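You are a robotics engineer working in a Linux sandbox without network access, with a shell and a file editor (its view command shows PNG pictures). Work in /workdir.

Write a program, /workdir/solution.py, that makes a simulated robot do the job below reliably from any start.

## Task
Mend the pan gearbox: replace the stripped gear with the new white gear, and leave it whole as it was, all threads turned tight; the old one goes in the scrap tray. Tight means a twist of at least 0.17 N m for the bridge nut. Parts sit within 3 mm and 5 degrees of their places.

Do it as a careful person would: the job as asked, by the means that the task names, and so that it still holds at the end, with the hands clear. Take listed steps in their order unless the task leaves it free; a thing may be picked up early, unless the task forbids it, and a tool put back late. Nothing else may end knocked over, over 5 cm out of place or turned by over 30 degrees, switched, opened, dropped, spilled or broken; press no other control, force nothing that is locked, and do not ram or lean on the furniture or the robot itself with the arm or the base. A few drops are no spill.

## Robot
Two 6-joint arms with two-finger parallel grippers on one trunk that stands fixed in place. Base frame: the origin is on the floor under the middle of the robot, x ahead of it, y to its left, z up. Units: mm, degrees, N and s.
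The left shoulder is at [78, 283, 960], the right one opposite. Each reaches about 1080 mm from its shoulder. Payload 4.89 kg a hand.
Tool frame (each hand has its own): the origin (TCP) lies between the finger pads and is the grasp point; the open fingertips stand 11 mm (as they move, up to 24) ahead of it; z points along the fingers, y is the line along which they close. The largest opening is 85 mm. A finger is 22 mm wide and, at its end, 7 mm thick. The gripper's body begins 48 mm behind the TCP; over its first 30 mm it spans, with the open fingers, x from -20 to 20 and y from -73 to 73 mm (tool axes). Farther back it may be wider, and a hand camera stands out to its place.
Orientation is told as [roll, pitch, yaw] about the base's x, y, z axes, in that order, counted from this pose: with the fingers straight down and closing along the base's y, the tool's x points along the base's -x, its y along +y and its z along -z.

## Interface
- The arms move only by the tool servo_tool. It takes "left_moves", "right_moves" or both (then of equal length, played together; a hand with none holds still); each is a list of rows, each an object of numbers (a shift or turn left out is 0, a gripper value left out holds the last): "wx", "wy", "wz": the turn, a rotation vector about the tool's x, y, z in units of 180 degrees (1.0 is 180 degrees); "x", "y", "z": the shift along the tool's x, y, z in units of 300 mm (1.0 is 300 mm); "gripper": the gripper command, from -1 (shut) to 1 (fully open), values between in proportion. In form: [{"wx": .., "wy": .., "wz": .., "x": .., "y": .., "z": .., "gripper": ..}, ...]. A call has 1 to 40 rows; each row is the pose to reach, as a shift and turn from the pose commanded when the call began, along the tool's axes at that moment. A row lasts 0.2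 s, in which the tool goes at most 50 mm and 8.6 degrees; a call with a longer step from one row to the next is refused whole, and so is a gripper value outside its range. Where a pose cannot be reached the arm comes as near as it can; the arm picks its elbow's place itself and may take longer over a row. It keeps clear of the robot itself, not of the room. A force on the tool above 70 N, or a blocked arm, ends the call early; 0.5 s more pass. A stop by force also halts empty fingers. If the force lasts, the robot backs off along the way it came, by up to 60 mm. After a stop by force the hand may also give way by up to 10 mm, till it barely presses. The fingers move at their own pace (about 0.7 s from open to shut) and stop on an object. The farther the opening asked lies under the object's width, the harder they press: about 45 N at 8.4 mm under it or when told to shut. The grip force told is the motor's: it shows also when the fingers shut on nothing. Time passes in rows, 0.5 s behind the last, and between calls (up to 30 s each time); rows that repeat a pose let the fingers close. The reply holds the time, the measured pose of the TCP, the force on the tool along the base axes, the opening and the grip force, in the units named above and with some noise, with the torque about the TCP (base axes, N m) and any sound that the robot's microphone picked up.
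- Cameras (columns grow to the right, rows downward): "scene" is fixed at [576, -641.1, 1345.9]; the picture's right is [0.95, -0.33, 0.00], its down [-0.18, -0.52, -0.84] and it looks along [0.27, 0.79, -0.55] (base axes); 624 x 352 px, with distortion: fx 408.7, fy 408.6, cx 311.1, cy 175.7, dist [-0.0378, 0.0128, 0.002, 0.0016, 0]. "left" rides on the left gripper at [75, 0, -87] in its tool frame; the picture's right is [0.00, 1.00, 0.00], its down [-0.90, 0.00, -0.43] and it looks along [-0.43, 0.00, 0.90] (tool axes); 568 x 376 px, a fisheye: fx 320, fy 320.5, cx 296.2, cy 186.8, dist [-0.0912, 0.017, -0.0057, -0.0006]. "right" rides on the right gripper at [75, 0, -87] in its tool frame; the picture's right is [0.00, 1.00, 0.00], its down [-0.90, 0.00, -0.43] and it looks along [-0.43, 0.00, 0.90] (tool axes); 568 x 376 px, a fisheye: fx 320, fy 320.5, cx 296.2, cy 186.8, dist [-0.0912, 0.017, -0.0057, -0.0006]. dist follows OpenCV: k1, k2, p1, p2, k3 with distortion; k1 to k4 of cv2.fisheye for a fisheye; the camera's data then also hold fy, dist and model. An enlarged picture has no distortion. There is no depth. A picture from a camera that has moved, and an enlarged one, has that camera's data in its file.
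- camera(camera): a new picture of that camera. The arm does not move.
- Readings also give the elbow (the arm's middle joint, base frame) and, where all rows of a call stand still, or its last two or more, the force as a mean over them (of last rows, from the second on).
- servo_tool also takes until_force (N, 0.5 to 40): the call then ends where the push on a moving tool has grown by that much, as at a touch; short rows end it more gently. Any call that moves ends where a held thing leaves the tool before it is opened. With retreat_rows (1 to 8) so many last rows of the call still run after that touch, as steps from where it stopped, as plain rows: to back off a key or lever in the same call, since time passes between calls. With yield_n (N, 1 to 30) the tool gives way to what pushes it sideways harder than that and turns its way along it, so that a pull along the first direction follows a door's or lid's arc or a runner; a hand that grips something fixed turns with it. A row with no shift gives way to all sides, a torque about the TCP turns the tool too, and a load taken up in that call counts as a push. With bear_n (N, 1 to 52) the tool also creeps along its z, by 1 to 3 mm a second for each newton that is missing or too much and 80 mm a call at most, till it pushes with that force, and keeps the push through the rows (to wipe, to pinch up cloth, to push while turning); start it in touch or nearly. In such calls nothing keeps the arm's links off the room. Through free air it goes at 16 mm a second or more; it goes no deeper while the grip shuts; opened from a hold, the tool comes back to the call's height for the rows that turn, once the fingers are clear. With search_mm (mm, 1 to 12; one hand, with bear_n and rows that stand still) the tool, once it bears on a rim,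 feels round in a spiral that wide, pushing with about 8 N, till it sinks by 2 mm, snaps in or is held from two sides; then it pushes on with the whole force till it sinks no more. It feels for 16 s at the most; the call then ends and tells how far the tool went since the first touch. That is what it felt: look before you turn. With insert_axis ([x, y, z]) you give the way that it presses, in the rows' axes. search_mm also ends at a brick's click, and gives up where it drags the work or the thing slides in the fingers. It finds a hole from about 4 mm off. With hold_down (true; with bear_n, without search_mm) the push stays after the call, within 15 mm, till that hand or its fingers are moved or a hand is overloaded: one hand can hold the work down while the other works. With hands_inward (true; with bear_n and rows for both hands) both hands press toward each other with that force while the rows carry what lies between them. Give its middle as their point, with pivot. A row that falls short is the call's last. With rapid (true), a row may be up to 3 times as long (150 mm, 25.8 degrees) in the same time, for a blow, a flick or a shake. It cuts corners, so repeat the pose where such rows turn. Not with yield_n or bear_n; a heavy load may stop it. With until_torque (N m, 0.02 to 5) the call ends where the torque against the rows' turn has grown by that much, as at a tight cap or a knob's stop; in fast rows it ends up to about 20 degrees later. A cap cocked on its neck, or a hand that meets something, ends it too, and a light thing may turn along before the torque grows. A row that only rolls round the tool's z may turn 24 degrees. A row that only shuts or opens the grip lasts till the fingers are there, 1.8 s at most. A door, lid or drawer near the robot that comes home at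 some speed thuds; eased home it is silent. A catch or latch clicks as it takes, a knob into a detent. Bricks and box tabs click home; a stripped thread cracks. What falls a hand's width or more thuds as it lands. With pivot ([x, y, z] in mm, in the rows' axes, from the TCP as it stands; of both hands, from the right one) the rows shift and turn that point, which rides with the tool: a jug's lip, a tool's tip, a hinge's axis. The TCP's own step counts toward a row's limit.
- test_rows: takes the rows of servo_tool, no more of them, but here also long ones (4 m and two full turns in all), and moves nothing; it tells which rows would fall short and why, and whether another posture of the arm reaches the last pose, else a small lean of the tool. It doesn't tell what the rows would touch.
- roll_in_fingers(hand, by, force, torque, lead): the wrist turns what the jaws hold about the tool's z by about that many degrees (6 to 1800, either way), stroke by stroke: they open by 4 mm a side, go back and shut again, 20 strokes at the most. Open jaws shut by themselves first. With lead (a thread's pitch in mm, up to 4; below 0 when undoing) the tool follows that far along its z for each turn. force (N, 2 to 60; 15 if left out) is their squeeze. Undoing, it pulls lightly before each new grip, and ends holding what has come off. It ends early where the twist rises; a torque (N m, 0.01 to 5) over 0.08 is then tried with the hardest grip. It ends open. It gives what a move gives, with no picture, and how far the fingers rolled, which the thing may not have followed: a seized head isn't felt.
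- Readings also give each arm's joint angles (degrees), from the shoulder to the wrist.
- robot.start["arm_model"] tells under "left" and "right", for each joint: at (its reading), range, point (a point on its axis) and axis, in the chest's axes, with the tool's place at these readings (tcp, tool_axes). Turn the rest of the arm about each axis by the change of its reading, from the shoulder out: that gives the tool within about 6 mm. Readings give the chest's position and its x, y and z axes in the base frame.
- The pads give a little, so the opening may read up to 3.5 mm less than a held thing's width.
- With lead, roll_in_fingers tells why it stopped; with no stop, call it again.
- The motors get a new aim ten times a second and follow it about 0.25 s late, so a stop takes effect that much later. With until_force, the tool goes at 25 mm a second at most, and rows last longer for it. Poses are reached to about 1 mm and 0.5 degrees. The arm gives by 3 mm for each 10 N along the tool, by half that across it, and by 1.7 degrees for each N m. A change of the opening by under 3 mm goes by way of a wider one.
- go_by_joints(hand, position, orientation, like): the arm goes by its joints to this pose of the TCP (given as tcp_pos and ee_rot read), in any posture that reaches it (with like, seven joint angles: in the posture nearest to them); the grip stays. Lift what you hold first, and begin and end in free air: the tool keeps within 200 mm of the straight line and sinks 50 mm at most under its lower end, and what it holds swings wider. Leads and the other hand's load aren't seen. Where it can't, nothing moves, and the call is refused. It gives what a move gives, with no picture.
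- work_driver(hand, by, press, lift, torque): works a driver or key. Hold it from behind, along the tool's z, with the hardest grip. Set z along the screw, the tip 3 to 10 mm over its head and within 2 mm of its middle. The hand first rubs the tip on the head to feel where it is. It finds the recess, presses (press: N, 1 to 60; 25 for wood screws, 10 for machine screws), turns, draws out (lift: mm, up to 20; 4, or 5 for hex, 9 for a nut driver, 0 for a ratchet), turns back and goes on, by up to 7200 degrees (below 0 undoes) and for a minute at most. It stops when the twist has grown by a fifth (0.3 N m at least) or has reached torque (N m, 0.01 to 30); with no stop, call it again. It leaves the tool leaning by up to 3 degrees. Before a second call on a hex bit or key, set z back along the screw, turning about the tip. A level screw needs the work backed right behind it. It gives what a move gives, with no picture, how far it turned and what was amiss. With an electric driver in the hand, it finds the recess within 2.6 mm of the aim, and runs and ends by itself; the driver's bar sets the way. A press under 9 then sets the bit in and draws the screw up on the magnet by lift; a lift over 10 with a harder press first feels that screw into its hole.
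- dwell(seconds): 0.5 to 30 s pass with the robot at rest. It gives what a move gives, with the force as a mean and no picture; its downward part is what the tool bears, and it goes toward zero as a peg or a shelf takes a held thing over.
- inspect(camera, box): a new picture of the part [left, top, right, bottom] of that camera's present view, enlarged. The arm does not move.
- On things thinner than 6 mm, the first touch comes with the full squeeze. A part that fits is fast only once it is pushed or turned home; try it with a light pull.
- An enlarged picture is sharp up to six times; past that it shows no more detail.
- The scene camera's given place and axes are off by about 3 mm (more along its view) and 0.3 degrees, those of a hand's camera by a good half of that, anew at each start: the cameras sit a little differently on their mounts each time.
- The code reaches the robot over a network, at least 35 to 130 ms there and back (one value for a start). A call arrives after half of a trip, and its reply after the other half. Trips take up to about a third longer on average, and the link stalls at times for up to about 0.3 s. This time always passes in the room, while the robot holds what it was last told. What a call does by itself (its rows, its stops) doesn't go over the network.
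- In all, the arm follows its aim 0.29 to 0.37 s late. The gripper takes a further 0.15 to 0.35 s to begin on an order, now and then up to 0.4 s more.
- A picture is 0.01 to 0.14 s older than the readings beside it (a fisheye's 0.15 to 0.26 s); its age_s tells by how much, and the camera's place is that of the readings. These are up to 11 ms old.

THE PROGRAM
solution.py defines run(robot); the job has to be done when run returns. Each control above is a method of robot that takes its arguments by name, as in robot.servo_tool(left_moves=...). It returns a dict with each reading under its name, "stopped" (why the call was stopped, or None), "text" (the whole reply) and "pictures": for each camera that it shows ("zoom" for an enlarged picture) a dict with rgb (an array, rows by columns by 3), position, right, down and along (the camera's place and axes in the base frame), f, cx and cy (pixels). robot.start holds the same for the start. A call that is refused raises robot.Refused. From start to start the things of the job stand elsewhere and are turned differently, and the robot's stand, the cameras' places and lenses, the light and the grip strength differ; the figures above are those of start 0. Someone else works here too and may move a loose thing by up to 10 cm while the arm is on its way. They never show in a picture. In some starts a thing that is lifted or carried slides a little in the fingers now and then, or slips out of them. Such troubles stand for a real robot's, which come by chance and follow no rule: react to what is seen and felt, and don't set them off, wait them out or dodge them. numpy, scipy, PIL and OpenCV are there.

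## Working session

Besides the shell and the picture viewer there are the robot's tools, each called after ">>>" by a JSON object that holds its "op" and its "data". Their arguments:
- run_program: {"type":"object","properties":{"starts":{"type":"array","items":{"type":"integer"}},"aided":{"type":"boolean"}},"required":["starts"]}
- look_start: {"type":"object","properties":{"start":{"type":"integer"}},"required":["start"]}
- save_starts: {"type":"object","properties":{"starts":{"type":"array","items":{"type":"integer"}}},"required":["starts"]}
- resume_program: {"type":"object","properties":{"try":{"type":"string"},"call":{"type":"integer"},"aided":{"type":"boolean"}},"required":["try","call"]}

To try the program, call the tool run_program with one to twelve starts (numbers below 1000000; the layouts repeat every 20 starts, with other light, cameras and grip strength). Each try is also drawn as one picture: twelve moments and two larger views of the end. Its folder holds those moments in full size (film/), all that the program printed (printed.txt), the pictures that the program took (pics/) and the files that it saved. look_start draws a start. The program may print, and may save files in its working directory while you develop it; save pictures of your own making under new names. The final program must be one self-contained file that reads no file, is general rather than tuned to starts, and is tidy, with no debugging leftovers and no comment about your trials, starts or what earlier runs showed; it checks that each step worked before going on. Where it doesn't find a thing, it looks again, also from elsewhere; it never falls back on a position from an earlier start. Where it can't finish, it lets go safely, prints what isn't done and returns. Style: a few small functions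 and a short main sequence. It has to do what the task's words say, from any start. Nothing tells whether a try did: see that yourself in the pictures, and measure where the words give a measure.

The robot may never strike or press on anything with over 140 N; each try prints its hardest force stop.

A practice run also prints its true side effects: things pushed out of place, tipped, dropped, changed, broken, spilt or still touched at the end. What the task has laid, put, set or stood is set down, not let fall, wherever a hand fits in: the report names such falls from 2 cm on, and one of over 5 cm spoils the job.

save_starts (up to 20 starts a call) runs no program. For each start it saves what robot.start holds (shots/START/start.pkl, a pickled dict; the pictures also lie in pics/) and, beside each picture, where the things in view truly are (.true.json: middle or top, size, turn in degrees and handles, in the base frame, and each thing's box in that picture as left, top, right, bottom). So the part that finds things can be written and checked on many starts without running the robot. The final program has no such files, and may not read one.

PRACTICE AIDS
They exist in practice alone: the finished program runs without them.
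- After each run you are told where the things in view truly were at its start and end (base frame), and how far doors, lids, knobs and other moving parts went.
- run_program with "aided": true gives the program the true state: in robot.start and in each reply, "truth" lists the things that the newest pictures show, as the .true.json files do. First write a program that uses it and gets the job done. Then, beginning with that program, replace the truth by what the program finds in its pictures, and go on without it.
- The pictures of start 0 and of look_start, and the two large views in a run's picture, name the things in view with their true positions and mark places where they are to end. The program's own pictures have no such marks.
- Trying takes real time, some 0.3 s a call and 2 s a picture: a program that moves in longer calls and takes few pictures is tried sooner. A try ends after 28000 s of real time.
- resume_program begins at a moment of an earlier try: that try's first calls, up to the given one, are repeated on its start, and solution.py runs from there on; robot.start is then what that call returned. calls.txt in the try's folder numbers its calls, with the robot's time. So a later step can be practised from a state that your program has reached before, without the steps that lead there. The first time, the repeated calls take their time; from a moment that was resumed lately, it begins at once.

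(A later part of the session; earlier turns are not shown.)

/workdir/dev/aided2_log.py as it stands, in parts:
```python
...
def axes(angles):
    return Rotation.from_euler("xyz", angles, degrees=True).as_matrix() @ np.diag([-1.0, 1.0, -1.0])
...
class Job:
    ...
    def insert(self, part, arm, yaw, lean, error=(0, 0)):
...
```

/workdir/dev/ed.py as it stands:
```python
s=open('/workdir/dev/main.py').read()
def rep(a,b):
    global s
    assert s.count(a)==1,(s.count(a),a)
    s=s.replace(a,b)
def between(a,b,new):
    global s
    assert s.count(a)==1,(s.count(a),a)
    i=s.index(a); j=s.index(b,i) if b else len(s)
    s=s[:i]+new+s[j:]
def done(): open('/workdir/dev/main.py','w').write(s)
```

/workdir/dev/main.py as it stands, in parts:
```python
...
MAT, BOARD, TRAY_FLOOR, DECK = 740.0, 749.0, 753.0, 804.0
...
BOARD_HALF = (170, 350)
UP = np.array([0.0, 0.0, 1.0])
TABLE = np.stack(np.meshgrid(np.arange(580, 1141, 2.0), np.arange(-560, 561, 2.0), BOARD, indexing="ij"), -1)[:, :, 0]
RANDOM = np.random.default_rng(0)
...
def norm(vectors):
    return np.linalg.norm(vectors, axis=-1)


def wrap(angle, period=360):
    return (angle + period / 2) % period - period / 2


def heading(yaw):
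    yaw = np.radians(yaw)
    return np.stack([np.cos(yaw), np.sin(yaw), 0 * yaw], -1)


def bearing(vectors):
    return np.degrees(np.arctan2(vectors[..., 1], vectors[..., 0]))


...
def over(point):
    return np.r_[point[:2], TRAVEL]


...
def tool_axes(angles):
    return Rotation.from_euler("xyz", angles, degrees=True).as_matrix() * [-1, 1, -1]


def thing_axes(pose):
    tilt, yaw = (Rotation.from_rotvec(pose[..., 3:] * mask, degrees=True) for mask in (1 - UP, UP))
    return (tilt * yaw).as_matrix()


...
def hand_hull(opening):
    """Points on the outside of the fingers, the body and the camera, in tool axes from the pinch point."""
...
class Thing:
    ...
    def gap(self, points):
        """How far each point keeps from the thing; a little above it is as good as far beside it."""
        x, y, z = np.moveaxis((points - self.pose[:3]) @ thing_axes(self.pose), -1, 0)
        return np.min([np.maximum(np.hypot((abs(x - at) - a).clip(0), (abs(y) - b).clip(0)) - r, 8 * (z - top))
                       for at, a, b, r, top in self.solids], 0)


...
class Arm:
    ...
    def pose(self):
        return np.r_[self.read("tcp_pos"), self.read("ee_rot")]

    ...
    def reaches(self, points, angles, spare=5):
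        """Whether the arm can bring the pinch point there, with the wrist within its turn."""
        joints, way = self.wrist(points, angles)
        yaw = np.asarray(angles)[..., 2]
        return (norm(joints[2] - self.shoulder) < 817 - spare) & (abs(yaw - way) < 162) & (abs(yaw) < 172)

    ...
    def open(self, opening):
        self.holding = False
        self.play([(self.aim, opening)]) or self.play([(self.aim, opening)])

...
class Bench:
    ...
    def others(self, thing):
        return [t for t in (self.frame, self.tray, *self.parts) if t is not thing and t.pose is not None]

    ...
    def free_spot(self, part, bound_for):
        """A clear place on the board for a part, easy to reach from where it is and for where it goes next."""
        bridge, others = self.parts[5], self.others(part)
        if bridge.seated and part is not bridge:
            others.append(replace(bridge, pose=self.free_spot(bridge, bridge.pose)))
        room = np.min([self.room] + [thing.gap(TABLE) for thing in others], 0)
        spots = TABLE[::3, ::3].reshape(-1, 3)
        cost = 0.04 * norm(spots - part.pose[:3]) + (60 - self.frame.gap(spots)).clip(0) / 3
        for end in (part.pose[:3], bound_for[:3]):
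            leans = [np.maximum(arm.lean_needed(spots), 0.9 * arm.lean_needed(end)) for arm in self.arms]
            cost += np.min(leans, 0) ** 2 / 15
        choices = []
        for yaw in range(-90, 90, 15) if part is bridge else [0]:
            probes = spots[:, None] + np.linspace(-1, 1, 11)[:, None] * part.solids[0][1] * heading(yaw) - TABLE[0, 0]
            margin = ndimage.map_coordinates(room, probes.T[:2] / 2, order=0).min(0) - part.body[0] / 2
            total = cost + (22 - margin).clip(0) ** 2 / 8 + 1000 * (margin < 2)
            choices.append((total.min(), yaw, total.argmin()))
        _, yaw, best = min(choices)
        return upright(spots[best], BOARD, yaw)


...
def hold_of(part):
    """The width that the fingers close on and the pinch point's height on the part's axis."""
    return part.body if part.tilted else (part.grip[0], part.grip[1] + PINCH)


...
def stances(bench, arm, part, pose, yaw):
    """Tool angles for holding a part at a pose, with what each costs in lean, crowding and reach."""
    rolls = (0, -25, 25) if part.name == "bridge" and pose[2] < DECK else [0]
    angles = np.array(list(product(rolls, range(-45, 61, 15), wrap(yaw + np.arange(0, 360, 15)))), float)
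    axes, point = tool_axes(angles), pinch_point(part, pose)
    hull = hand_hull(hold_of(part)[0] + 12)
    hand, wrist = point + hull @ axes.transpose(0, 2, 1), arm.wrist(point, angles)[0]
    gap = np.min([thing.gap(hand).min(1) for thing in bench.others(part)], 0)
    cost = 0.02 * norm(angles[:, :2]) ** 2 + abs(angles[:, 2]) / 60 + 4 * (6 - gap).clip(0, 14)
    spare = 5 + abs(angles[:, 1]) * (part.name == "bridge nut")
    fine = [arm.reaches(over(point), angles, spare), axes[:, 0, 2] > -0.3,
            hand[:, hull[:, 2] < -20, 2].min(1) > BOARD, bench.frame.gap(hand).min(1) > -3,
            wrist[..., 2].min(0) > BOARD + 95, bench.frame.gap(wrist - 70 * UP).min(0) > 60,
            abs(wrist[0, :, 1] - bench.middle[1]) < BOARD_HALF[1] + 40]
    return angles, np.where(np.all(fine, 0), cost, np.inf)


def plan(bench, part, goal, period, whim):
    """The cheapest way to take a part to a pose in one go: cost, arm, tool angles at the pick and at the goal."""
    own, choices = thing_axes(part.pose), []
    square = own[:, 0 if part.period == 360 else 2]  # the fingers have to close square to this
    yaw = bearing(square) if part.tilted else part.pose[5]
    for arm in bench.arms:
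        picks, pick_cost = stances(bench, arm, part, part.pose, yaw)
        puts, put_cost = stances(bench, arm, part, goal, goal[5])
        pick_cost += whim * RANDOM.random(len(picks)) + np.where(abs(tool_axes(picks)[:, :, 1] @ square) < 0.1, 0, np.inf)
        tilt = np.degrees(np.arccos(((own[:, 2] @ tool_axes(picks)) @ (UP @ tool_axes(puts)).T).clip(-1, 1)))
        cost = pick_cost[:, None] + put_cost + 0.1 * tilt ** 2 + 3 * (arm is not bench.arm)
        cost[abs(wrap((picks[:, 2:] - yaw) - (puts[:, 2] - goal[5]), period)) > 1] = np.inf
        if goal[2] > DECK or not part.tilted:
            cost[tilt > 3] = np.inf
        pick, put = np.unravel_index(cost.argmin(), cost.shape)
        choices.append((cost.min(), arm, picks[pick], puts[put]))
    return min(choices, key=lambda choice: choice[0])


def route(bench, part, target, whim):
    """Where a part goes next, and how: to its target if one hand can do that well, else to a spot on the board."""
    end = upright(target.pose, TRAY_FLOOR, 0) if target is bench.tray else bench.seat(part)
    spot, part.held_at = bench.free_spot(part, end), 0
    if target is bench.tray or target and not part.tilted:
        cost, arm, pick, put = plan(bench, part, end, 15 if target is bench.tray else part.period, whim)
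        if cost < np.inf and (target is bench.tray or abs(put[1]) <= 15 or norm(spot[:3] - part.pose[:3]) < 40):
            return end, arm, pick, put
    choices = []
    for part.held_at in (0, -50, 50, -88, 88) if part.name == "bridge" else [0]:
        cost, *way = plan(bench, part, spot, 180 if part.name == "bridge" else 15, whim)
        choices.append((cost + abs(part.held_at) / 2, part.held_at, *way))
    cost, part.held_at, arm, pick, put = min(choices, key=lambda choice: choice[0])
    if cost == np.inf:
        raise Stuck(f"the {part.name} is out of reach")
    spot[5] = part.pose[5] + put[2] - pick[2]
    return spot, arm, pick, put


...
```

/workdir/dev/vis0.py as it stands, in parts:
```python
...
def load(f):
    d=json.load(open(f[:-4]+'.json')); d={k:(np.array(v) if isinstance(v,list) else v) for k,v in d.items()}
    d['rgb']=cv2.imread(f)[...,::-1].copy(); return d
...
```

```bash
cd /workdir; cat > dev/t_plan.py <<'E'
import sys,time,collections; sys.path.insert(0,'/workdir/dev')
from ds import *
np.set_printoptions(precision=0)
class R: pass
def bench(d,step):
    n=int(d.split('start')[1]); r=R(); r.start=pickle.load(open(f'/workdir/shots/{n%20}/start.pkl','rb')); b=Bench(r)
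    D=pickle.load(open(f'/workdir/runs/{d}/dev.pkl','rb')); S=[s for s in D['states'].values() if s['step']==step][0]
    for t,(p,s) in zip((b.frame,b.tray,*b.parts),S['things']): t.pose,t.seated=p,s
    b.room=np.float64(D['room']); b.middle=np.percentile(TABLE[b.room > 4], (1, 99), 0).mean(0); return b
if __name__=='__main__':
  if sys.argv[1]=='0':
    for d,p in (('011_start24',[937.8,-281.8,754,11.8,14,-127]),('011_start37',[855.5,21,757,.6,22.7,-90.4]),('011_start35',[1035.8,-63.8,747.9,25.7,82.5,210])):
        b=bench(d,12 if '35' not in d else 9); t=b.parts[5 if '35' not in d else 2]; t.pose=np.array(p,float); t0=time.time()
        try: r=route(b,t,b.frame,0); print(d,r[0],r[1].side,r[2:],t.held_at,time.time()-t0)
        except Stuck as e: print(d,e)
  rng=np.random.default_rng(int(sys.argv[1])); res=collections.defaultdict(list)
  for d in sorted(glob.glob('/workdir/runs/012_*'))[int(sys.argv[1])::2]:
    d=d.split('/')[-1]
    for step,i,tilts in ((9,2,(0,90)),(10,3,(0,180)),(12,5,(0,)),(14,7,(0,90,180)),(15,8,(180,))):
      for tilt in tilts:
        for near in (1,0):
            b=bench(d,step); t=b.parts[i]; t.pose=None; f=b.frame.pose
            while True:
                c=f[:3]+rng.uniform(-100,100)*heading(f[5])+rng.choice((-1,1))*(36+t.body[0]/2+rng.uniform(0,15))*heading(f[5]+90) if near else b.middle+rng.uniform(-1,1,3)*[170,350,0]
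                if near or b.frame.gap(c)>30+t.size/2: break
            p=np.r_[c,tilt*heading(rng.uniform(0,360))[:2],f[5]+rng.normal(0,3)]; p[2]-=(thing_axes(p)[2]@t.detail[:,:3].T).min()-8*near; t.pose=p
            try: r=route(b,t,b.frame,0); rest=np.degrees(np.arccos(((thing_axes(p)[:,2]@tool_axes(r[2]))@(UP@tool_axes(r[3]))).clip(-1,1))); res[t.name,tilt,near].append(f'{rest:.0f}')
            except Stuck: res[t.name,tilt,near].append(f'X{c[0]:.0f},{c[1]:.0f}')
  for k,v in res.items(): print(k,*v)
E
time dev/two t_plan.py
```

```text
('black gear', 0, 0) 0 0 0 0 0 0
('black gear', 0, 0) 0 0 0 0 0 0
('black gear', 0, 1) 0 0 0 0 0 0
('black gear', 0, 1) 0 0 0 0 0 0
('black gear', 180, 0) 75 120 90 75 90 75
('black gear', 180, 0) 75 75 75 75 75 75
('black gear', 180, 1) 75 75 90 90 75 90
('black gear', 180, 1) 90 90 105 90 75 75
('bridge nut', 0, 0) 0 0 0 0 0 0
('bridge nut', 0, 0) 0 0 0 0 0 0
('bridge nut', 0, 1) 0 0 0 0 X944,38 0
('bridge nut', 0, 1) X912,101 0 0 X921,75 0 0
('bridge nut', 180, 0) 75 X1013,3 75 75 75 75
('bridge nut', 180, 0) 90 75 75 75 75 75
('bridge nut', 180, 1) 75 X773,-104 X920,100 X895,-144 X937,99 X858,87
('bridge nut', 180, 1) X803,226 X858,-112 105 X812,-42 X751,-66 X905,235
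('bridge nut', 90, 0) 15 15 15 15 15 15
('bridge nut', 90, 0) 15 X1065,-275 30 30 15 15
('bridge nut', 90, 1) X884,42 30 X809,73 45 X824,30 15
('bridge nut', 90, 1) X917,203 X975,-133 X821,-147 X803,118 15 X950,139
('bridge', 0, 0) 0 0 0 0 0 0
('bridge', 0, 0) 0 0 0 0 0 0
('bridge', 0, 1) 0 0 0 0 0 0
('bridge', 0, 1) 0 X964,-141 0 X920,40 0 0
('spacer collar', 0, 0) 0 0 0 0 0 0
('spacer collar', 0, 0) 0 0 0 0 0 0
('spacer collar', 0, 1) X875,24 0 X928,180 0 X926,68 0
('spacer collar', 0, 1) X904,156 X954,-161 0 0 0 0
('spacer collar', 90, 0) 15 15 15 15 15 15
('spacer collar', 90, 0) 15 15 15 15 30 15
('spacer collar', 90, 1) 30 X926,-89 X920,142 X901,-91 15 X852,62
('spacer collar', 90, 1) X911,107 X851,-141 X814,-142 X909,108 X917,11 X820,170
('turntable hub', 180, 0) 90 75 75 75 75 75
('turntable hub', 180, 0) 90 90 75 75 75 75
('turntable hub', 180, 1) 75 120 75 90 105 X921,195
('turntable hub', 180, 1) 75 75 75 75 75 75
011_start24 [ 946. -326.  749.    0.    0. -180.] right (array([  0., -15.,  53.]), array([  0., -15.,   0.])) 50 2.036890745162964
011_start35 the spacer collar is out of reach
011_start37 [712. 160. 749.   0.   0.  75.] left (array([-25., -30., -75.]), array([  0., -30.,  90.])) -88 1.5074305534362793
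real	0m55.525s
user	1m43.629s
sys	0m2.258s
```

```bash
cd /workdir; cat > /tmp/e.py <<'E'
import sys; sys.path.insert(0,'/workdir/dev')
from ed import *
between('''    hull = hand_hull(hold_of(part)[0] + 12)''','''def route(''','''    hull = hand_hull(hold_of(part)[0] + 12)
    hand, wrist = point + hull @ axes.transpose(0, 2, 1), arm.wrist(point, angles)[0]
    behind_tips = hand[:, hull[:, 2] < -20]
    gap = np.min([thing.gap(hand).min(1) for thing in bench.others(part)], 0)
    cost = 0.02 * norm(angles[:, :2]) ** 2 + abs(angles[:, 2]) / 60 + 4 * (6 - gap).clip(0, 14)
    spare = 5 + abs(angles[:, 1]) * (part.name == "bridge nut" and pose[2] > DECK)
    fine = [arm.reaches(over(point), angles, spare),
            axes[:, 0, 2] > -0.3,  # the camera is not on the low side
            behind_tips[..., 2].min(1) > min(pose[2], BOARD), bench.frame.gap(behind_tips).min(1) > -3,
            wrist[..., 2].min(0) > BOARD + 85, bench.frame.gap(wrist - 70 * UP).min(0) > 60,
            abs(wrist[0, :, 1] - bench.middle[1]) < BOARD_HALF[1] + 40]
    return angles, np.where(np.all(fine, 0), cost, np.inf)


def plan(bench, part, goal, period, whim):
    """The cheapest way to take a part to a pose in one go: cost, arm, tool angles at the pick and at the goal."""
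    own, choices = thing_axes(part.pose), []
    square = own[:, 0 if part.name == "bridge" else 2]  # the fingers should close square to this
    yaw = bearing(square) if part.tilted else part.pose[5]
    for arm in bench.arms:
        picks, pick_cost = stances(bench, arm, part, part.pose, yaw)
        puts, put_cost = stances(bench, arm, part, goal, goal[5])
        pick_cost += whim * RANDOM.random(len(picks)) + abs(part.held_at) / 2 + 3 * (arm is not bench.arm)
        pick_cost[abs(tool_axes(picks)[:, :, 1] @ square) > 0.1] += np.inf if part.name == "bridge" else 2000
        tilt = np.degrees(np.arccos(((own[:, 2] @ tool_axes(picks)) @ (UP @ tool_axes(puts)).T).clip(-1, 1)))
        cost = pick_cost[:, None] + put_cost + 0.1 * tilt ** 2
        cost[abs(wrap((picks[:, 2:] - yaw) - (puts[:, 2] - goal[5]), period)) > 1] = np.inf
        if goal[2] > DECK or not part.tilted:
            cost[tilt > 3] = np.inf
        pick, put = np.unravel_index(cost.argmin(), cost.shape)
        choices.append((cost.min(), arm, picks[pick], puts[put]))
    return min(choices, key=lambda choice: choice[0])


''')
between('''    choices = []
    for part.held_at''','''    if cost == np.inf''','''    holds, period = ((0, -50, 50, -88, 88), 180) if part.name == "bridge" else ([0], 15)
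    plans = {at: plan(bench, replace(part, held_at=at), spot, period, whim) for at in holds}
    part.held_at = min(plans, key=lambda at: plans[at][0])
    cost, arm, pick, put = plans[part.held_at]
''')
rep("if t is not thing and t.pose is not None]","if t.pose is not thing.pose and t.pose is not None]")
done()
E
python /tmp/e.py; dev/two t_plan.py | grep -E "X|011"
```

```text
('bridge nut', 0, 1) 0 0 0 0 X944,38 0
('bridge nut', 0, 1) X912,101 0 0 X921,75 0 0
('bridge nut', 180, 1) 75 75 105 120 X937,99 120
('bridge', 0, 1) 0 X964,-141 0 0 0 0
('spacer collar', 0, 1) X875,24 0 X928,180 0 X926,68 0
('spacer collar', 0, 1) X904,156 X954,-161 0 0 0 0
('spacer collar', 90, 1) 15 52 X920,142 X901,-91 15 X852,62
('spacer collar', 90, 1) X911,107 45 45 69 21 90
011_start24 [ 946. -326.  749.    0.    0. -180.] right (array([  0., -15.,  53.]), array([  0., -15.,   0.])) 50 1.5789577960968018
011_start35 the spacer collar is out of reach
011_start37 [712. 160. 749.   0.   0.  75.] left (array([-25., -30., -75.]), array([  0., -30.,  90.])) -88 1.5171985626220703
```

```bash
cd /workdir; dev/two mock2.py 3 7; dev/mk 4 && echo built
```

```text
3 355 689 1.4 hub:r nut:r nut:l bri:l out:l bla:l col:l str:l(-8) whi:r-15/-15 col:l bla:l out:l bri:l nut:l nut:l hub:l
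7 354 673 1.6 hub:r nut:r nut:r bri:r out:r bla:r col:r str:l(-8) whi:r col:r bla:r out:r bri:r nut:r nut:r hub:r
built
```

>>> {"op": "run_program", "data": {"starts": [23,24,25,27,29,30,35,37,38,42,51,54], "aided": true}}

```text
start 23: the program ran to its end; ended at 1002 s after 556 calls; force stops 0; side effects: none; picture: runs/013_start23/film.png
truly, at the start (base frame, mm): gearbox frame middle [825.0, 44.0, 800.0], turned -108.0 degrees; white gear middle [860.0, -145.0, 758.0], turned -82.0 degrees; black gear middle [826.0, 46.0, 824.0], turned -108.0 degrees; output gear middle [815.0, 14.0, 838.0], turned -108.0 degrees; gearbox bridge middle [825.0, 44.0, 842.0], turned -108.0 degrees; bridge nut middle [852.0, 124.0, 851.0], turned -108.0 degrees; bridge nut middle [798.0, -37.0, 851.0], turned -108.0 degrees; turntable hub middle [815.0, 14.0, 853.0], turned -108.0 degrees; stripped gear middle [837.0, 78.0, 815.0], turned -108.0 degrees; scrap top [846.0, 257.0, 753.0], turned -90.0 degrees; scrap tray middle [846.0, 257.0, 759.0], turned -90.0 degrees
truly, at the end (base frame, mm): gearbox frame middle [825.0, 44.0, 800.0], turned -109.0 degrees; white gear middle [836.0, 78.0, 815.0], turned -49.0 degrees; black gear middle [825.0, 46.0, 824.0], turned -108.0 degrees; output gear middle [815.0, 15.0, 838.0], turned -109.0 degrees; gearbox bridge middle [825.0, 44.0, 842.0], turned -108.0 degrees; bridge nut middle [852.0, 124.0, 851.0], turned -122.0 degrees; bridge nut middle [798.0, -37.0, 851.0], turned -137.0 degrees; turntable hub middle [815.0, 15.0, 853.0], turned -108.0 degrees; stripped gear middle [844.0, 258.0, 762.0], turned 166.0 degrees; scrap top [846.0, 257.0, 753.0], turned -90.0 degrees
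DROP 122 carry bridge nut - it is not in the fingers
DROP 188 carry black gear - it is not in the fingers
DROP 238 carry stripped gear - it is not in the fingers
DROP 372 carry bridge nut - it is not in the fingers
calls 556 time 1001.8

start 24: the program ran to its end; ended at 730 s after 363 calls; force stops 0; side effects: none; picture: runs/013_start24/film.png
truly, at the start (base frame, mm): gearbox frame middle [893.0, -181.0, 800.0], turned -108.0 degrees; white gear middle [873.0, -6.0, 758.0], turned -177.0 degrees; spacer collar middle [904.0, -146.0, 831.0], turned -108.0 degrees; black gear middle [894.0, -178.0, 824.0], turned -108.0 degrees; output gear middle [883.0, -210.0, 838.0], turned -108.0 degrees; gearbox bridge middle [893.0, -181.0, 842.0], turned -108.0 degrees; bridge nut middle [920.0, -100.0, 851.0], turned -108.0 degrees; bridge nut middle [866.0, -262.0, 851.0], turned -108.0 degrees; turntable hub middle [883.0, -210.0, 853.0], turned -108.0 degrees; stripped gear middle [904.0, -146.0, 815.0], turned -108.0 degrees; scrap top [1018.0, 138.0, 753.0], turned -93.0 degrees
truly, at the end (base frame, mm): gearbox frame middle [894.0, -180.0, 800.0], turned -108.0 degrees; white gear middle [905.0, -145.0, 815.0], turned -108.0 degrees; spacer collar middle [905.0, -146.0, 831.0], turned 167.0 degrees; black gear middle [895.0, -178.0, 824.0], turned -111.0 degrees; output gear middle [883.0, -209.0, 838.0], turned -107.0 degrees; gearbox bridge middle [952.0, -239.0, 751.0], turned -111.0 degrees; bridge nut middle [856.0, 93.0, 756.0], turned -123.0 degrees; bridge nut middle [819.0, -92.0, 756.0], turned 173.0 degrees; turntable hub middle [807.0, -320.0, 757.0], turned -75.0 degrees; stripped gear middle [1018.0, 140.0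, 762.0], turned -60.0 degrees; scrap top [1019.0, 138.0, 753.0], turned -93.0 degrees
DROP 32 carry turntable hub - it is not in the fingers
DROP 172 carry bridge - it is not in the fingers
272 carry spacer collar - it is not where it was
DROP 356 carry bridge - it is not in the fingers
362 carry bridge - the bridge is out of reach
Stopped: the bridge is out of reach. Not done: fit the bridge, fit the bridge nut, fit the bridge nut, fit the turntable hub, see that the stripped gear is in the tray.
calls 363 time 730.4

start 25: the program ran to its end; ended at 944 s after 514 calls; force stops 0; side effects: none; picture: runs/013_start25/film.png
truly, at the start (base frame, mm): gearbox frame middle [875.0, 165.0, 800.0], turned -97.0 degrees; white gear middle [900.0, -69.0, 758.0], turned -95.0 degrees; black gear middle [876.0, 168.0, 824.0], turned -97.0 degrees; output gear middle [872.0, 134.0, 838.0], turned -97.0 degrees; gearbox bridge middle [875.0, 165.0, 842.0], turned -97.0 degrees; bridge nut middle [885.0, 249.0, 851.0], turned -97.0 degrees; bridge nut middle [866.0, 80.0, 851.0], turned -97.0 degrees; turntable hub middle [872.0, 134.0, 853.0], turned -97.0 degrees; stripped gear middle [880.0, 201.0, 815.0], turned -97.0 degrees; scrap top [924.0, 363.0, 753.0], turned -95.0 degrees; scrap tray middle [924.0, 363.0, 759.0], turned -95.0 degrees
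truly, at the end (base frame, mm): gearbox frame middle [849.0, 159.0, 800.0], turned -81.0 degrees; white gear middle [844.0, 195.0, 815.0], turned -22.0 degrees; spacer collar middle [844.0, 195.0, 831.0], turned -148.0 degrees; black gear middle [849.0, 162.0, 824.0], turned -82.0 degrees; output gear middle [854.0, 128.0, 838.0], turned 98.0 degrees; gearbox bridge middle [761.0, 238.0, 757.0], turned -91.0 degrees; bridge nut middle [864.0, 337.0, 756.0], turned 139.0 degrees; bridge nut middle [825.0, -43.0, 756.0], turned 165.0 degrees; turntable hub middle [732.0, 111.0, 757.0], turned -153.0 degrees; stripped gear middle [924.0, 365.0, 762.0], turned -150.0 degrees; scrap top [924.0, 363.0, 753.0], turned -95.0 degrees
DROP 138 carry bridge - it is not in the fingers
DROP 192 carry spacer collar - it is not in the fingers
DROP 325 carry output gear - it is not in the fingers
381 carry bridge - it is not in the fingers
394 carry bridge - it is not in the fingers
408 carry bridge - it is not in the fingers
423 carry bridge - it is not in the fingers
436 carry bridge - it is not in the fingers
DROP 455 carry bridge - it is not in the fingers
469 carry bridge - it is not in the fingers
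482 carry bridge - it is not in the fingers
495 carry bridge - it is not in the fingers
508 carry bridge - it is not in the fingers
Stopped: the bridge does not get there: it is not in the fingers; it is not in the fingers; it is not in the fingers; it is not in the fingers; it is not in the fingers; it is not in the fingers; it is not in the fingers; it is not in the fingers; it is not in the fingers; it is not in the fingers. Not done: fit the bridge, fit the bridge nut, fit the bridge nut, fit the turntable hub, see that the stripped gear is in the tray.
calls 514 time 944.4

start 27: the program ran to its end; ended at 1072 s after 555 calls; force stops 0; side effects: none; picture: runs/013_start27/film.png
truly, at the start (base frame, mm): gearbox frame middle [828.0, -63.0, 800.0], turned -59.0 degrees; white gear middle [861.0, -300.0, 758.0], turned 54.0 degrees; spacer collar middle [809.0, -32.0, 831.0], turned -59.0 degrees; black gear middle [826.0, -61.0, 824.0], turned -59.0 degrees; output gear middle [843.0, -90.0, 838.0], turned -59.0 degrees; gearbox bridge middle [828.0, -63.0, 842.0], turned -59.0 degrees; bridge nut middle [784.0, 10.0, 851.0], turned -59.0 degrees; bridge nut middle [871.0, -136.0, 851.0], turned -59.0 degrees; turntable hub middle [843.0, -90.0, 853.0], turned -59.0 degrees; stripped gear middle [809.0, -32.0, 815.0], turned -59.0 degrees; scrap top [827.0, 130.0, 753.0], turned -162.0 degrees; scrap tray middle [827.0, 130.0, 759.0], turned -162.0 degrees; gearbox project board middle [836.0, -30.0, 748.0], turned -89.0 degrees
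truly, at the end (base frame, mm): gearbox frame middle [827.0, -63.0, 800.0], turned -59.0 degrees; white gear middle [809.0, -31.0, 815.0], turned 0.0 degrees; spacer collar middle [809.0, -31.0, 831.0], turned -60.0 degrees; black gear middle [826.0, -60.0, 824.0], turned -60.0 degrees; output gear middle [844.0, -89.0, 838.0], turned -180.0 degrees; gearbox bridge middle [828.0, -62.0, 842.0], turned -59.0 degrees; bridge nut middle [784.0, 11.0, 851.0], turned 53.0 degrees; bridge nut middle [871.0, -136.0, 851.0], turned -5.0 degrees; turntable hub middle [844.0, -89.0, 853.0], turned -60.0 degrees; stripped gear middle [826.0, 131.0, 762.0], turned -31.0 degrees; scrap top [827.0, 130.0, 753.0], turned -162.0 degrees
DROP 125 carry bridge nut - it is not in the fingers
DROP 142 carry bridge - it is not in the fingers
DROP 175 carry output gear - it is not in the fingers
DROP 351 carry bridge - it is not in the fingers
358 carry bridge - it is not where it was
calls 555 time 1072.0

start 29: the program ran to its end; ended at 302 s after 140 calls; force stops 0; side effects: none; picture: runs/013_start29/film.png
truly, at the start (base frame, mm): gearbox frame middle [861.0, 21.0, 800.0], turned -87.0 degrees; white gear middle [922.0, -137.0, 758.0], turned 76.0 degrees; black gear middle [861.0, 24.0, 824.0], turned -87.0 degrees; output gear middle [862.0, -10.0, 838.0], turned -87.0 degrees; gearbox bridge middle [861.0, 21.0, 842.0], turned -87.0 degrees; bridge nut middle [857.0, 106.0, 851.0], turned -87.0 degrees; bridge nut middle [865.0, -64.0, 851.0], turned -87.0 degrees; turntable hub middle [862.0, -10.0, 853.0], turned -87.0 degrees; stripped gear middle [859.0, 57.0, 815.0], turned -87.0 degrees; scrap top [879.0, 301.0, 753.0], turned -92.0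 degrees; scrap tray middle [879.0, 301.0, 759.0], turned -92.0 degrees; gearbox project board middle [805.0, 48.0, 748.0], turned -92.0 degrees
truly, at the end (base frame, mm): gearbox frame middle [861.0, 21.0, 800.0], turned -87.0 degrees; white gear middle [922.0, -137.0, 758.0], turned 76.0 degrees; black gear middle [861.0, 24.0, 824.0], turned -87.0 degrees; output gear middle [862.0, -9.0, 838.0], turned -87.0 degrees; gearbox bridge middle [861.0, 21.0, 842.0], turned -87.0 degrees; bridge nut middle [857.0, 106.0, 851.0], turned -87.0 degrees; bridge nut middle [865.0, -110.0, 762.0], turned -166.0 degrees; turntable hub middle [736.0, 46.0, 757.0], turned -90.0 degrees; stripped gear middle [859.0, 58.0, 815.0], turned -87.0 degrees; scrap top [879.0, 301.0, 753.0], turned -92.0 degrees
DROP 80 carry bridge nut - it is not in the fingers
139 recover bridge nut - the bridge nut is nowhere to be seen
Stopped: the bridge nut is nowhere to be seen. Not done: take off the bridge nut, take off the bridge nut, take off the bridge, take off the output gear, take off the black gear, take off the spacer collar, scrap the stripped gear, fit the white gear, fit the spacer collar, fit the black gear, fit the output gear, fit the bridge, fit the bridge nut, fit the bridge nut, fit the turntable hub, see that the stripped gear is in the tray.
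calls 140 time 302.3

start 30: the program ran to its end; ended at 825 s after 431 calls; force stops 0; side effects: none; picture: runs/013_start30/film.png
truly, at the start (base frame, mm): gearbox frame middle [829.0, 75.0, 800.0], turned -99.0 degrees; white gear middle [901.0, -225.0, 758.0], turned -95.0 degrees; black gear middle [830.0, 77.0, 824.0], turned -99.0 degrees; output gear middle [824.0, 44.0, 838.0], turned -99.0 degrees; gearbox bridge middle [829.0, 75.0, 842.0], turned -99.0 degrees; bridge nut middle [843.0, 158.0, 851.0], turned -99.0 degrees; bridge nut middle [816.0, -9.0, 851.0], turned -99.0 degrees; turntable hub middle [824.0, 44.0, 853.0], turned -99.0 degrees; stripped gear middle [835.0, 111.0, 815.0], turned -99.0 degrees; scrap top [888.0, 289.0, 753.0], turned -91.0 degrees; gearbox project board middle [817.0, 36.0, 748.0], turned -91.0 degrees
truly, at the end (base frame, mm): gearbox frame middle [830.0, 75.0, 800.0], turned -99.0 degrees; white gear middle [835.0, 111.0, 815.0], turned -39.0 degrees; black gear middle [830.0, 78.0, 824.0], turned -99.0 degrees; output gear middle [824.0, 44.0, 838.0], turned -98.0 degrees; gearbox bridge middle [829.0, 74.0, 842.0], turned -99.0 degrees; bridge nut middle [804.0, 255.0, 762.0], turned -175.0 degrees; bridge nut middle [744.0, -39.0, 756.0], turned -121.0 degrees; turntable hub middle [813.0, -92.0, 757.0], turned -75.0 degrees; stripped gear middle [887.0, 290.0, 762.0], turned -149.0 degrees; scrap top [888.0, 289.0, 753.0], turned -91.0 degrees
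DROP 78 carry bridge nut - it is not in the fingers
DROP 126 carry bridge nut - it is not in the fingers
DROP 321 carry bridge - it is not in the fingers
DROP 359 carry bridge nut - it is not in the fingers
430 recover bridge nut - the bridge nut is nowhere to be seen
Stopped: the bridge nut is nowhere to be seen. Not done: fit the bridge nut, fit the bridge nut, fit the turntable hub, see that the stripped gear is in the tray.
calls 431 time 825.3

start 35: the program ran to its end; ended at 964 s after 497 calls; force stops 0; side effects: none; picture: runs/013_start35/film.png
truly, at the start (base frame, mm): gearbox frame middle [860.0, -62.0, 800.0], turned -120.0 degrees; white gear middle [919.0, -279.0, 758.0], turned 14.0 degrees; black gear middle [861.0, -60.0, 824.0], turned -120.0 degrees; output gear middle [844.0, -89.0, 838.0], turned -120.0 degrees; gearbox bridge middle [860.0, -62.0, 842.0], turned -120.0 degrees; bridge nut middle [903.0, 11.0, 851.0], turned -120.0 degrees; bridge nut middle [817.0, -136.0, 851.0], turned -120.0 degrees; turntable hub middle [844.0, -89.0, 853.0], turned -120.0 degrees; stripped gear middle [878.0, -31.0, 815.0], turned -120.0 degrees; scrap top [836.0, 149.0, 753.0], turned 57.0 degrees; scrap tray middle [836.0, 149.0, 759.0], turned 57.0 degrees; gearbox project board middle [840.0, -31.0, 748.0], turned -93.0 degrees
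truly, at the end (base frame, mm): gearbox frame middle [860.0, -63.0, 800.0], turned -120.0 degrees; white gear middle [879.0, -32.0, 815.0], turned 61.0 degrees; black gear middle [862.0, -61.0, 824.0], turned -121.0 degrees; output gear middle [845.0, -90.0, 838.0], turned -121.0 degrees; gearbox bridge middle [861.0, -63.0, 842.0], turned -120.0 degrees; bridge nut middle [790.0, 55.0, 761.0], turned 166.0 degrees; bridge nut middle [917.0, -195.0, 756.0], turned 150.0 degrees; turntable hub middle [695.0, 4.0, 757.0], turned -87.0 degrees; stripped gear middle [837.0, 148.0, 762.0], turned -135.0 degrees; scrap top [836.0, 149.0, 753.0], turned 57.0 degrees
DROP 30 carry turntable hub - it is not in the fingers
DROP 179 carry bridge nut - it is not in the fingers
DROP 195 carry bridge - it is not in the fingers
DROP 243 carry spacer collar - it is not in the fingers
367 carry bridge - it is not in the fingers
424 carry bridge nut - it is not where it was
496 recover bridge nut - the bridge nut is nowhere to be seen
Stopped: the bridge nut is nowhere to be seen. Not done: fit the bridge nut, fit the bridge nut, fit the turntable hub, see that the stripped gear is in the tray.
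calls 497 time 964.0

start 37: the program ran to its end; ended at 1222 s after 657 calls; force stops 0; side effects: none; picture: runs/013_start37/film.png
truly, at the start (base frame, mm): gearbox frame middle [793.0, 4.0, 800.0], turned -93.0 degrees; white gear middle [922.0, -198.0, 758.0], turned -127.0 degrees; black gear middle [794.0, 7.0, 824.0], turned -93.0 degrees; output gear middle [792.0, -27.0, 838.0], turned -93.0 degrees; gearbox bridge middle [793.0, 4.0, 842.0], turned -93.0 degrees; bridge nut middle [798.0, 89.0, 851.0], turned -93.0 degrees; bridge nut middle [789.0, -81.0, 851.0], turned -93.0 degrees; turntable hub middle [792.0, -27.0, 853.0], turned -93.0 degrees; stripped gear middle [795.0, 40.0, 815.0], turned -93.0 degrees; scrap top [860.0, 202.0, 753.0], turned -91.0 degrees; scrap tray middle [860.0, 202.0, 759.0], turned -91.0 degrees; gearbox project board middle [789.0, -51.0, 748.0], turned -91.0 degrees
truly, at the end (base frame, mm): gearbox frame middle [793.0, 5.0, 800.0], turned -93.0 degrees; white gear middle [795.0, 41.0, 815.0], turned -90.0 degrees; black gear middle [793.0, 8.0, 824.0], turned -33.0 degrees; output gear middle [792.0, -26.0, 838.0], turned -93.0 degrees; gearbox bridge middle [793.0, 5.0, 842.0], turned -93.0 degrees; bridge nut middle [798.0, 89.0, 851.0], turned -78.0 degrees; bridge nut middle [789.0, -80.0, 851.0], turned -6.0 degrees; turntable hub middle [792.0, -26.0, 853.0], turned -93.0 degrees; stripped gear middle [859.0, 203.0, 762.0], turned -149.0 degrees; scrap top [860.0, 202.0, 753.0], turned -91.0 degrees
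DROP 84 carry bridge nut - it is not in the fingers
DROP 155 carry bridge - it is not in the fingers
DROP 173 carry output gear - it is not in the fingers
DROP 310 carry black gear - it is not in the fingers
360 carry bridge - it is not where it was
450 carry bridge nut - it is not where it was
460 carry bridge nut - it is not where it was
466 carry bridge nut - it is out of reach
471 carry bridge nut - it is out of reach
487 carry bridge nut - it is not in the fingers
496 carry bridge nut - it is out of reach
502 carry bridge nut - it is out of reach
524 carry bridge nut - it is not where it was
calls 657 time 1221.7

start 38: the program ran to its end; ended at 1049 s after 551 calls; force stops 0; side effects: none; picture: runs/013_start38/film.png
truly, at the start (base frame, mm): gearbox frame middle [818.0, -138.0, 800.0], turned -45.0 degrees; white gear middle [881.0, -344.0, 758.0], turned -124.0 degrees; black gear middle [816.0, -136.0, 824.0], turned -45.0 degrees; output gear middle [840.0, -160.0, 838.0], turned -45.0 degrees; gearbox bridge middle [818.0, -138.0, 842.0], turned -45.0 degrees; bridge nut middle [758.0, -78.0, 851.0], turned -45.0 degrees; bridge nut middle [878.0, -198.0, 851.0], turned -45.0 degrees; turntable hub middle [840.0, -160.0, 853.0], turned -45.0 degrees; stripped gear middle [793.0, -112.0, 815.0], turned -45.0 degrees; scrap top [865.0, 61.0, 753.0], turned 71.0 degrees
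truly, at the end (base frame, mm): gearbox frame middle [819.0, -137.0, 800.0], turned -45.0 degrees; white gear middle [793.0, -112.0, 815.0], turned -166.0 degrees; black gear middle [817.0, -135.0, 824.0], turned -105.0 degrees; output gear middle [840.0, -160.0, 838.0], turned -45.0 degrees; gearbox bridge middle [819.0, -138.0, 842.0], turned -45.0 degrees; bridge nut middle [759.0, -77.0, 851.0], turned -25.0 degrees; bridge nut middle [878.0, -198.0, 851.0], turned 16.0 degrees; turntable hub middle [840.0, -160.0, 853.0], turned -45.0 degrees; stripped gear middle [864.0, 61.0, 762.0], turned -32.0 degrees; scrap top [865.0, 61.0, 753.0], turned 71.0 degrees
DROP 237 carry white gear - it is not in the fingers
DROP 293 carry spacer collar - it is not in the fingers
DROP 308 carry black gear - it is not in the fingers
DROP 501 carry turntable hub - it is not in the fingers
calls 551 time 1049.2

start 42: the program ran to its end; ended at 1057 s after 551 calls; force stops 0; side effects: none; picture: runs/013_start42/film.png
truly, at the start (base frame, mm): gearbox frame middle [849.0, -95.0, 800.0], turned -129.0 degrees; white gear middle [928.0, -284.0, 758.0], turned -6.0 degrees; black gear middle [851.0, -93.0, 824.0], turned -129.0 degrees; output gear middle [830.0, -119.0, 838.0], turned -129.0 degrees; gearbox bridge middle [849.0, -95.0, 842.0], turned -129.0 degrees; bridge nut middle [903.0, -29.0, 851.0], turned -129.0 degrees; bridge nut middle [796.0, -161.0, 851.0], turned -129.0 degrees; turntable hub middle [830.0, -119.0, 853.0], turned -129.0 degrees; stripped gear middle [872.0, -67.0, 815.0], turned -129.0 degrees; scrap top [806.0, 129.0, 753.0], turned 148.0 degrees
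truly, at the end (base frame, mm): gearbox frame middle [850.0, -94.0, 800.0], turned -129.0 degrees; white gear middle [872.0, -66.0, 815.0], turned 51.0 degrees; spacer collar middle [872.0, -66.0, 831.0], turned -110.0 degrees; black gear middle [851.0, -92.0, 824.0], turned -124.0 degrees; output gear middle [830.0, -118.0, 838.0], turned -126.0 degrees; gearbox bridge middle [898.0, -134.0, 758.0], turned -129.0 degrees; bridge nut middle [801.0, 34.0, 756.0], turned -141.0 degrees; bridge nut middle [756.0, -228.0, 756.0], turned 140.0 degrees; turntable hub middle [740.0, -38.0, 757.0], turned -144.0 degrees; stripped gear middle [805.0, 131.0, 762.0], turned -149.0 degrees; scrap top [806.0, 129.0, 753.0], turned 148.0 degrees
DROP 224 carry black gear - it is not in the fingers
DROP 282 carry white gear - it is not in the fingers
DROP 319 carry spacer collar - it is not in the fingers
DROP 414 carry bridge - it is not in the fingers
441 carry bridge - something is in the way
452 carry bridge - something is in the way
463 carry bridge - something is in the way
474 carry bridge - something is in the way
487 carry bridge - something is in the way
500 carry bridge - something is in the way
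517 carry bridge - it is not in the fingers
530 carry bridge - something is in the way
543 carry bridge - something is in the way
Stopped: the bridge does not get there: it is not in the fingers; something is in the way; something is in the way; something is in the way; something is in the way; something is in the way; something is in the way; it is not in the fingers; something is in the way; something is in the way. Not done: fit the bridge, fit the bridge nut, fit the bridge nut, fit the turntable hub, see that the stripped gear is in the tray.
calls 551 time 1057.2

start 51: the program ran to its end; ended at 1066 s after 558 calls; force stops 0; side effects: none; picture: runs/013_start51/film.png
truly, at the start (base frame, mm): gearbox frame middle [834.0, -72.0, 800.0], turned -74.0 degrees; white gear middle [879.0, -304.0, 758.0], turned 139.0 degrees; black gear middle [833.0, -70.0, 824.0], turned -74.0 degrees; output gear middle [842.0, -102.0, 838.0], turned -74.0 degrees; gearbox bridge middle [834.0, -72.0, 842.0], turned -74.0 degrees; bridge nut middle [811.0, 10.0, 851.0], turned -74.0 degrees; bridge nut middle [857.0, -154.0, 851.0], turned -74.0 degrees; turntable hub middle [842.0, -102.0, 853.0], turned -74.0 degrees; stripped gear middle [824.0, -37.0, 815.0], turned -74.0 degrees; scrap top [809.0, 133.0, 753.0], turned 101.0 degrees; scrap tray middle [809.0, 133.0, 759.0], turned 101.0 degrees; gearbox project board middle [809.0, -41.0, 748.0], turned -91.0 degrees
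truly, at the end (base frame, mm): gearbox frame middle [834.0, -72.0, 800.0], turned -74.0 degrees; white gear middle [825.0, -37.0, 815.0], turned 106.0 degrees; spacer collar middle [824.0, -37.0, 831.0], turned -74.0 degrees; black gear middle [834.0, -69.0, 824.0], turned -75.0 degrees; output gear middle [843.0, -101.0, 838.0], turned -74.0 degrees; gearbox bridge middle [833.0, -72.0, 842.0], turned -74.0 degrees; bridge nut middle [811.0, 10.0, 851.0], turned -92.0 degrees; bridge nut middle [858.0, -154.0, 851.0], turned -53.0 degrees; turntable hub middle [843.0, -101.0, 853.0], turned -75.0 degrees; stripped gear middle [809.0, 133.0, 762.0], turned -31.0 degrees; scrap top [809.0, 133.0, 753.0], turned 101.0 degrees
DROP 161 carry output gear - it is not in the fingers
DROP 277 carry black gear - it is not in the fingers
DROP 316 carry output gear - it is not in the fingers
DROP 444 carry bridge nut - it is not in the fingers
calls 558 time 1066.1

start 54: the program ran to its end; ended at 1033 s after 530 calls; force stops 0; side effects: none; picture: runs/013_start54/film.png
truly, at the start (base frame, mm): gearbox frame middle [764.0, 155.0, 800.0], turned -118.0 degrees; white gear middle [897.0, -54.0, 758.0], turned -24.0 degrees; spacer collar middle [781.0, 187.0, 831.0], turned -118.0 degrees; black gear middle [765.0, 157.0, 824.0], turned -118.0 degrees; output gear middle [749.0, 128.0, 838.0], turned -118.0 degrees; gearbox bridge middle [764.0, 155.0, 842.0], turned -118.0 degrees; bridge nut middle [804.0, 230.0, 851.0], turned -118.0 degrees; bridge nut middle [723.0, 80.0, 851.0], turned -118.0 degrees; turntable hub middle [749.0, 128.0, 853.0], turned -118.0 degrees; stripped gear middle [781.0, 187.0, 815.0], turned -118.0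 degrees; scrap top [846.0, 354.0, 753.0], turned -92.0 degrees; scrap tray middle [846.0, 354.0, 759.0], turned -92.0 degrees; gearbox project board middle [771.0, 102.0, 748.0], turned -92.0 degrees
truly, at the end (base frame, mm): gearbox frame middle [763.0, 155.0, 800.0], turned -118.0 degrees; white gear middle [780.0, 188.0, 815.0], turned 61.0 degrees; black gear middle [764.0, 158.0, 824.0], turned -115.0 degrees; output gear middle [748.0, 128.0, 838.0], turned -119.0 degrees; gearbox bridge middle [763.0, 156.0, 842.0], turned -118.0 degrees; bridge nut middle [804.0, 230.0, 851.0], turned -122.0 degrees; bridge nut middle [723.0, 81.0, 851.0], turned -109.0 degrees; turntable hub middle [748.0, 128.0, 853.0], turned -74.0 degrees; stripped gear middle [846.0, 354.0, 762.0], turned -149.0 degrees; scrap top [846.0, 354.0, 753.0], turned -92.0 degrees
DROP 32 carry turntable hub - it is not in the fingers
DROP 155 carry bridge - it is not in the fingers
323 carry bridge - it is not in the fingers
DROP 354 carry bridge nut - it is not in the fingers
DROP 494 carry turntable hub - it is not in the fingers
calls 530 time 1032.9
```

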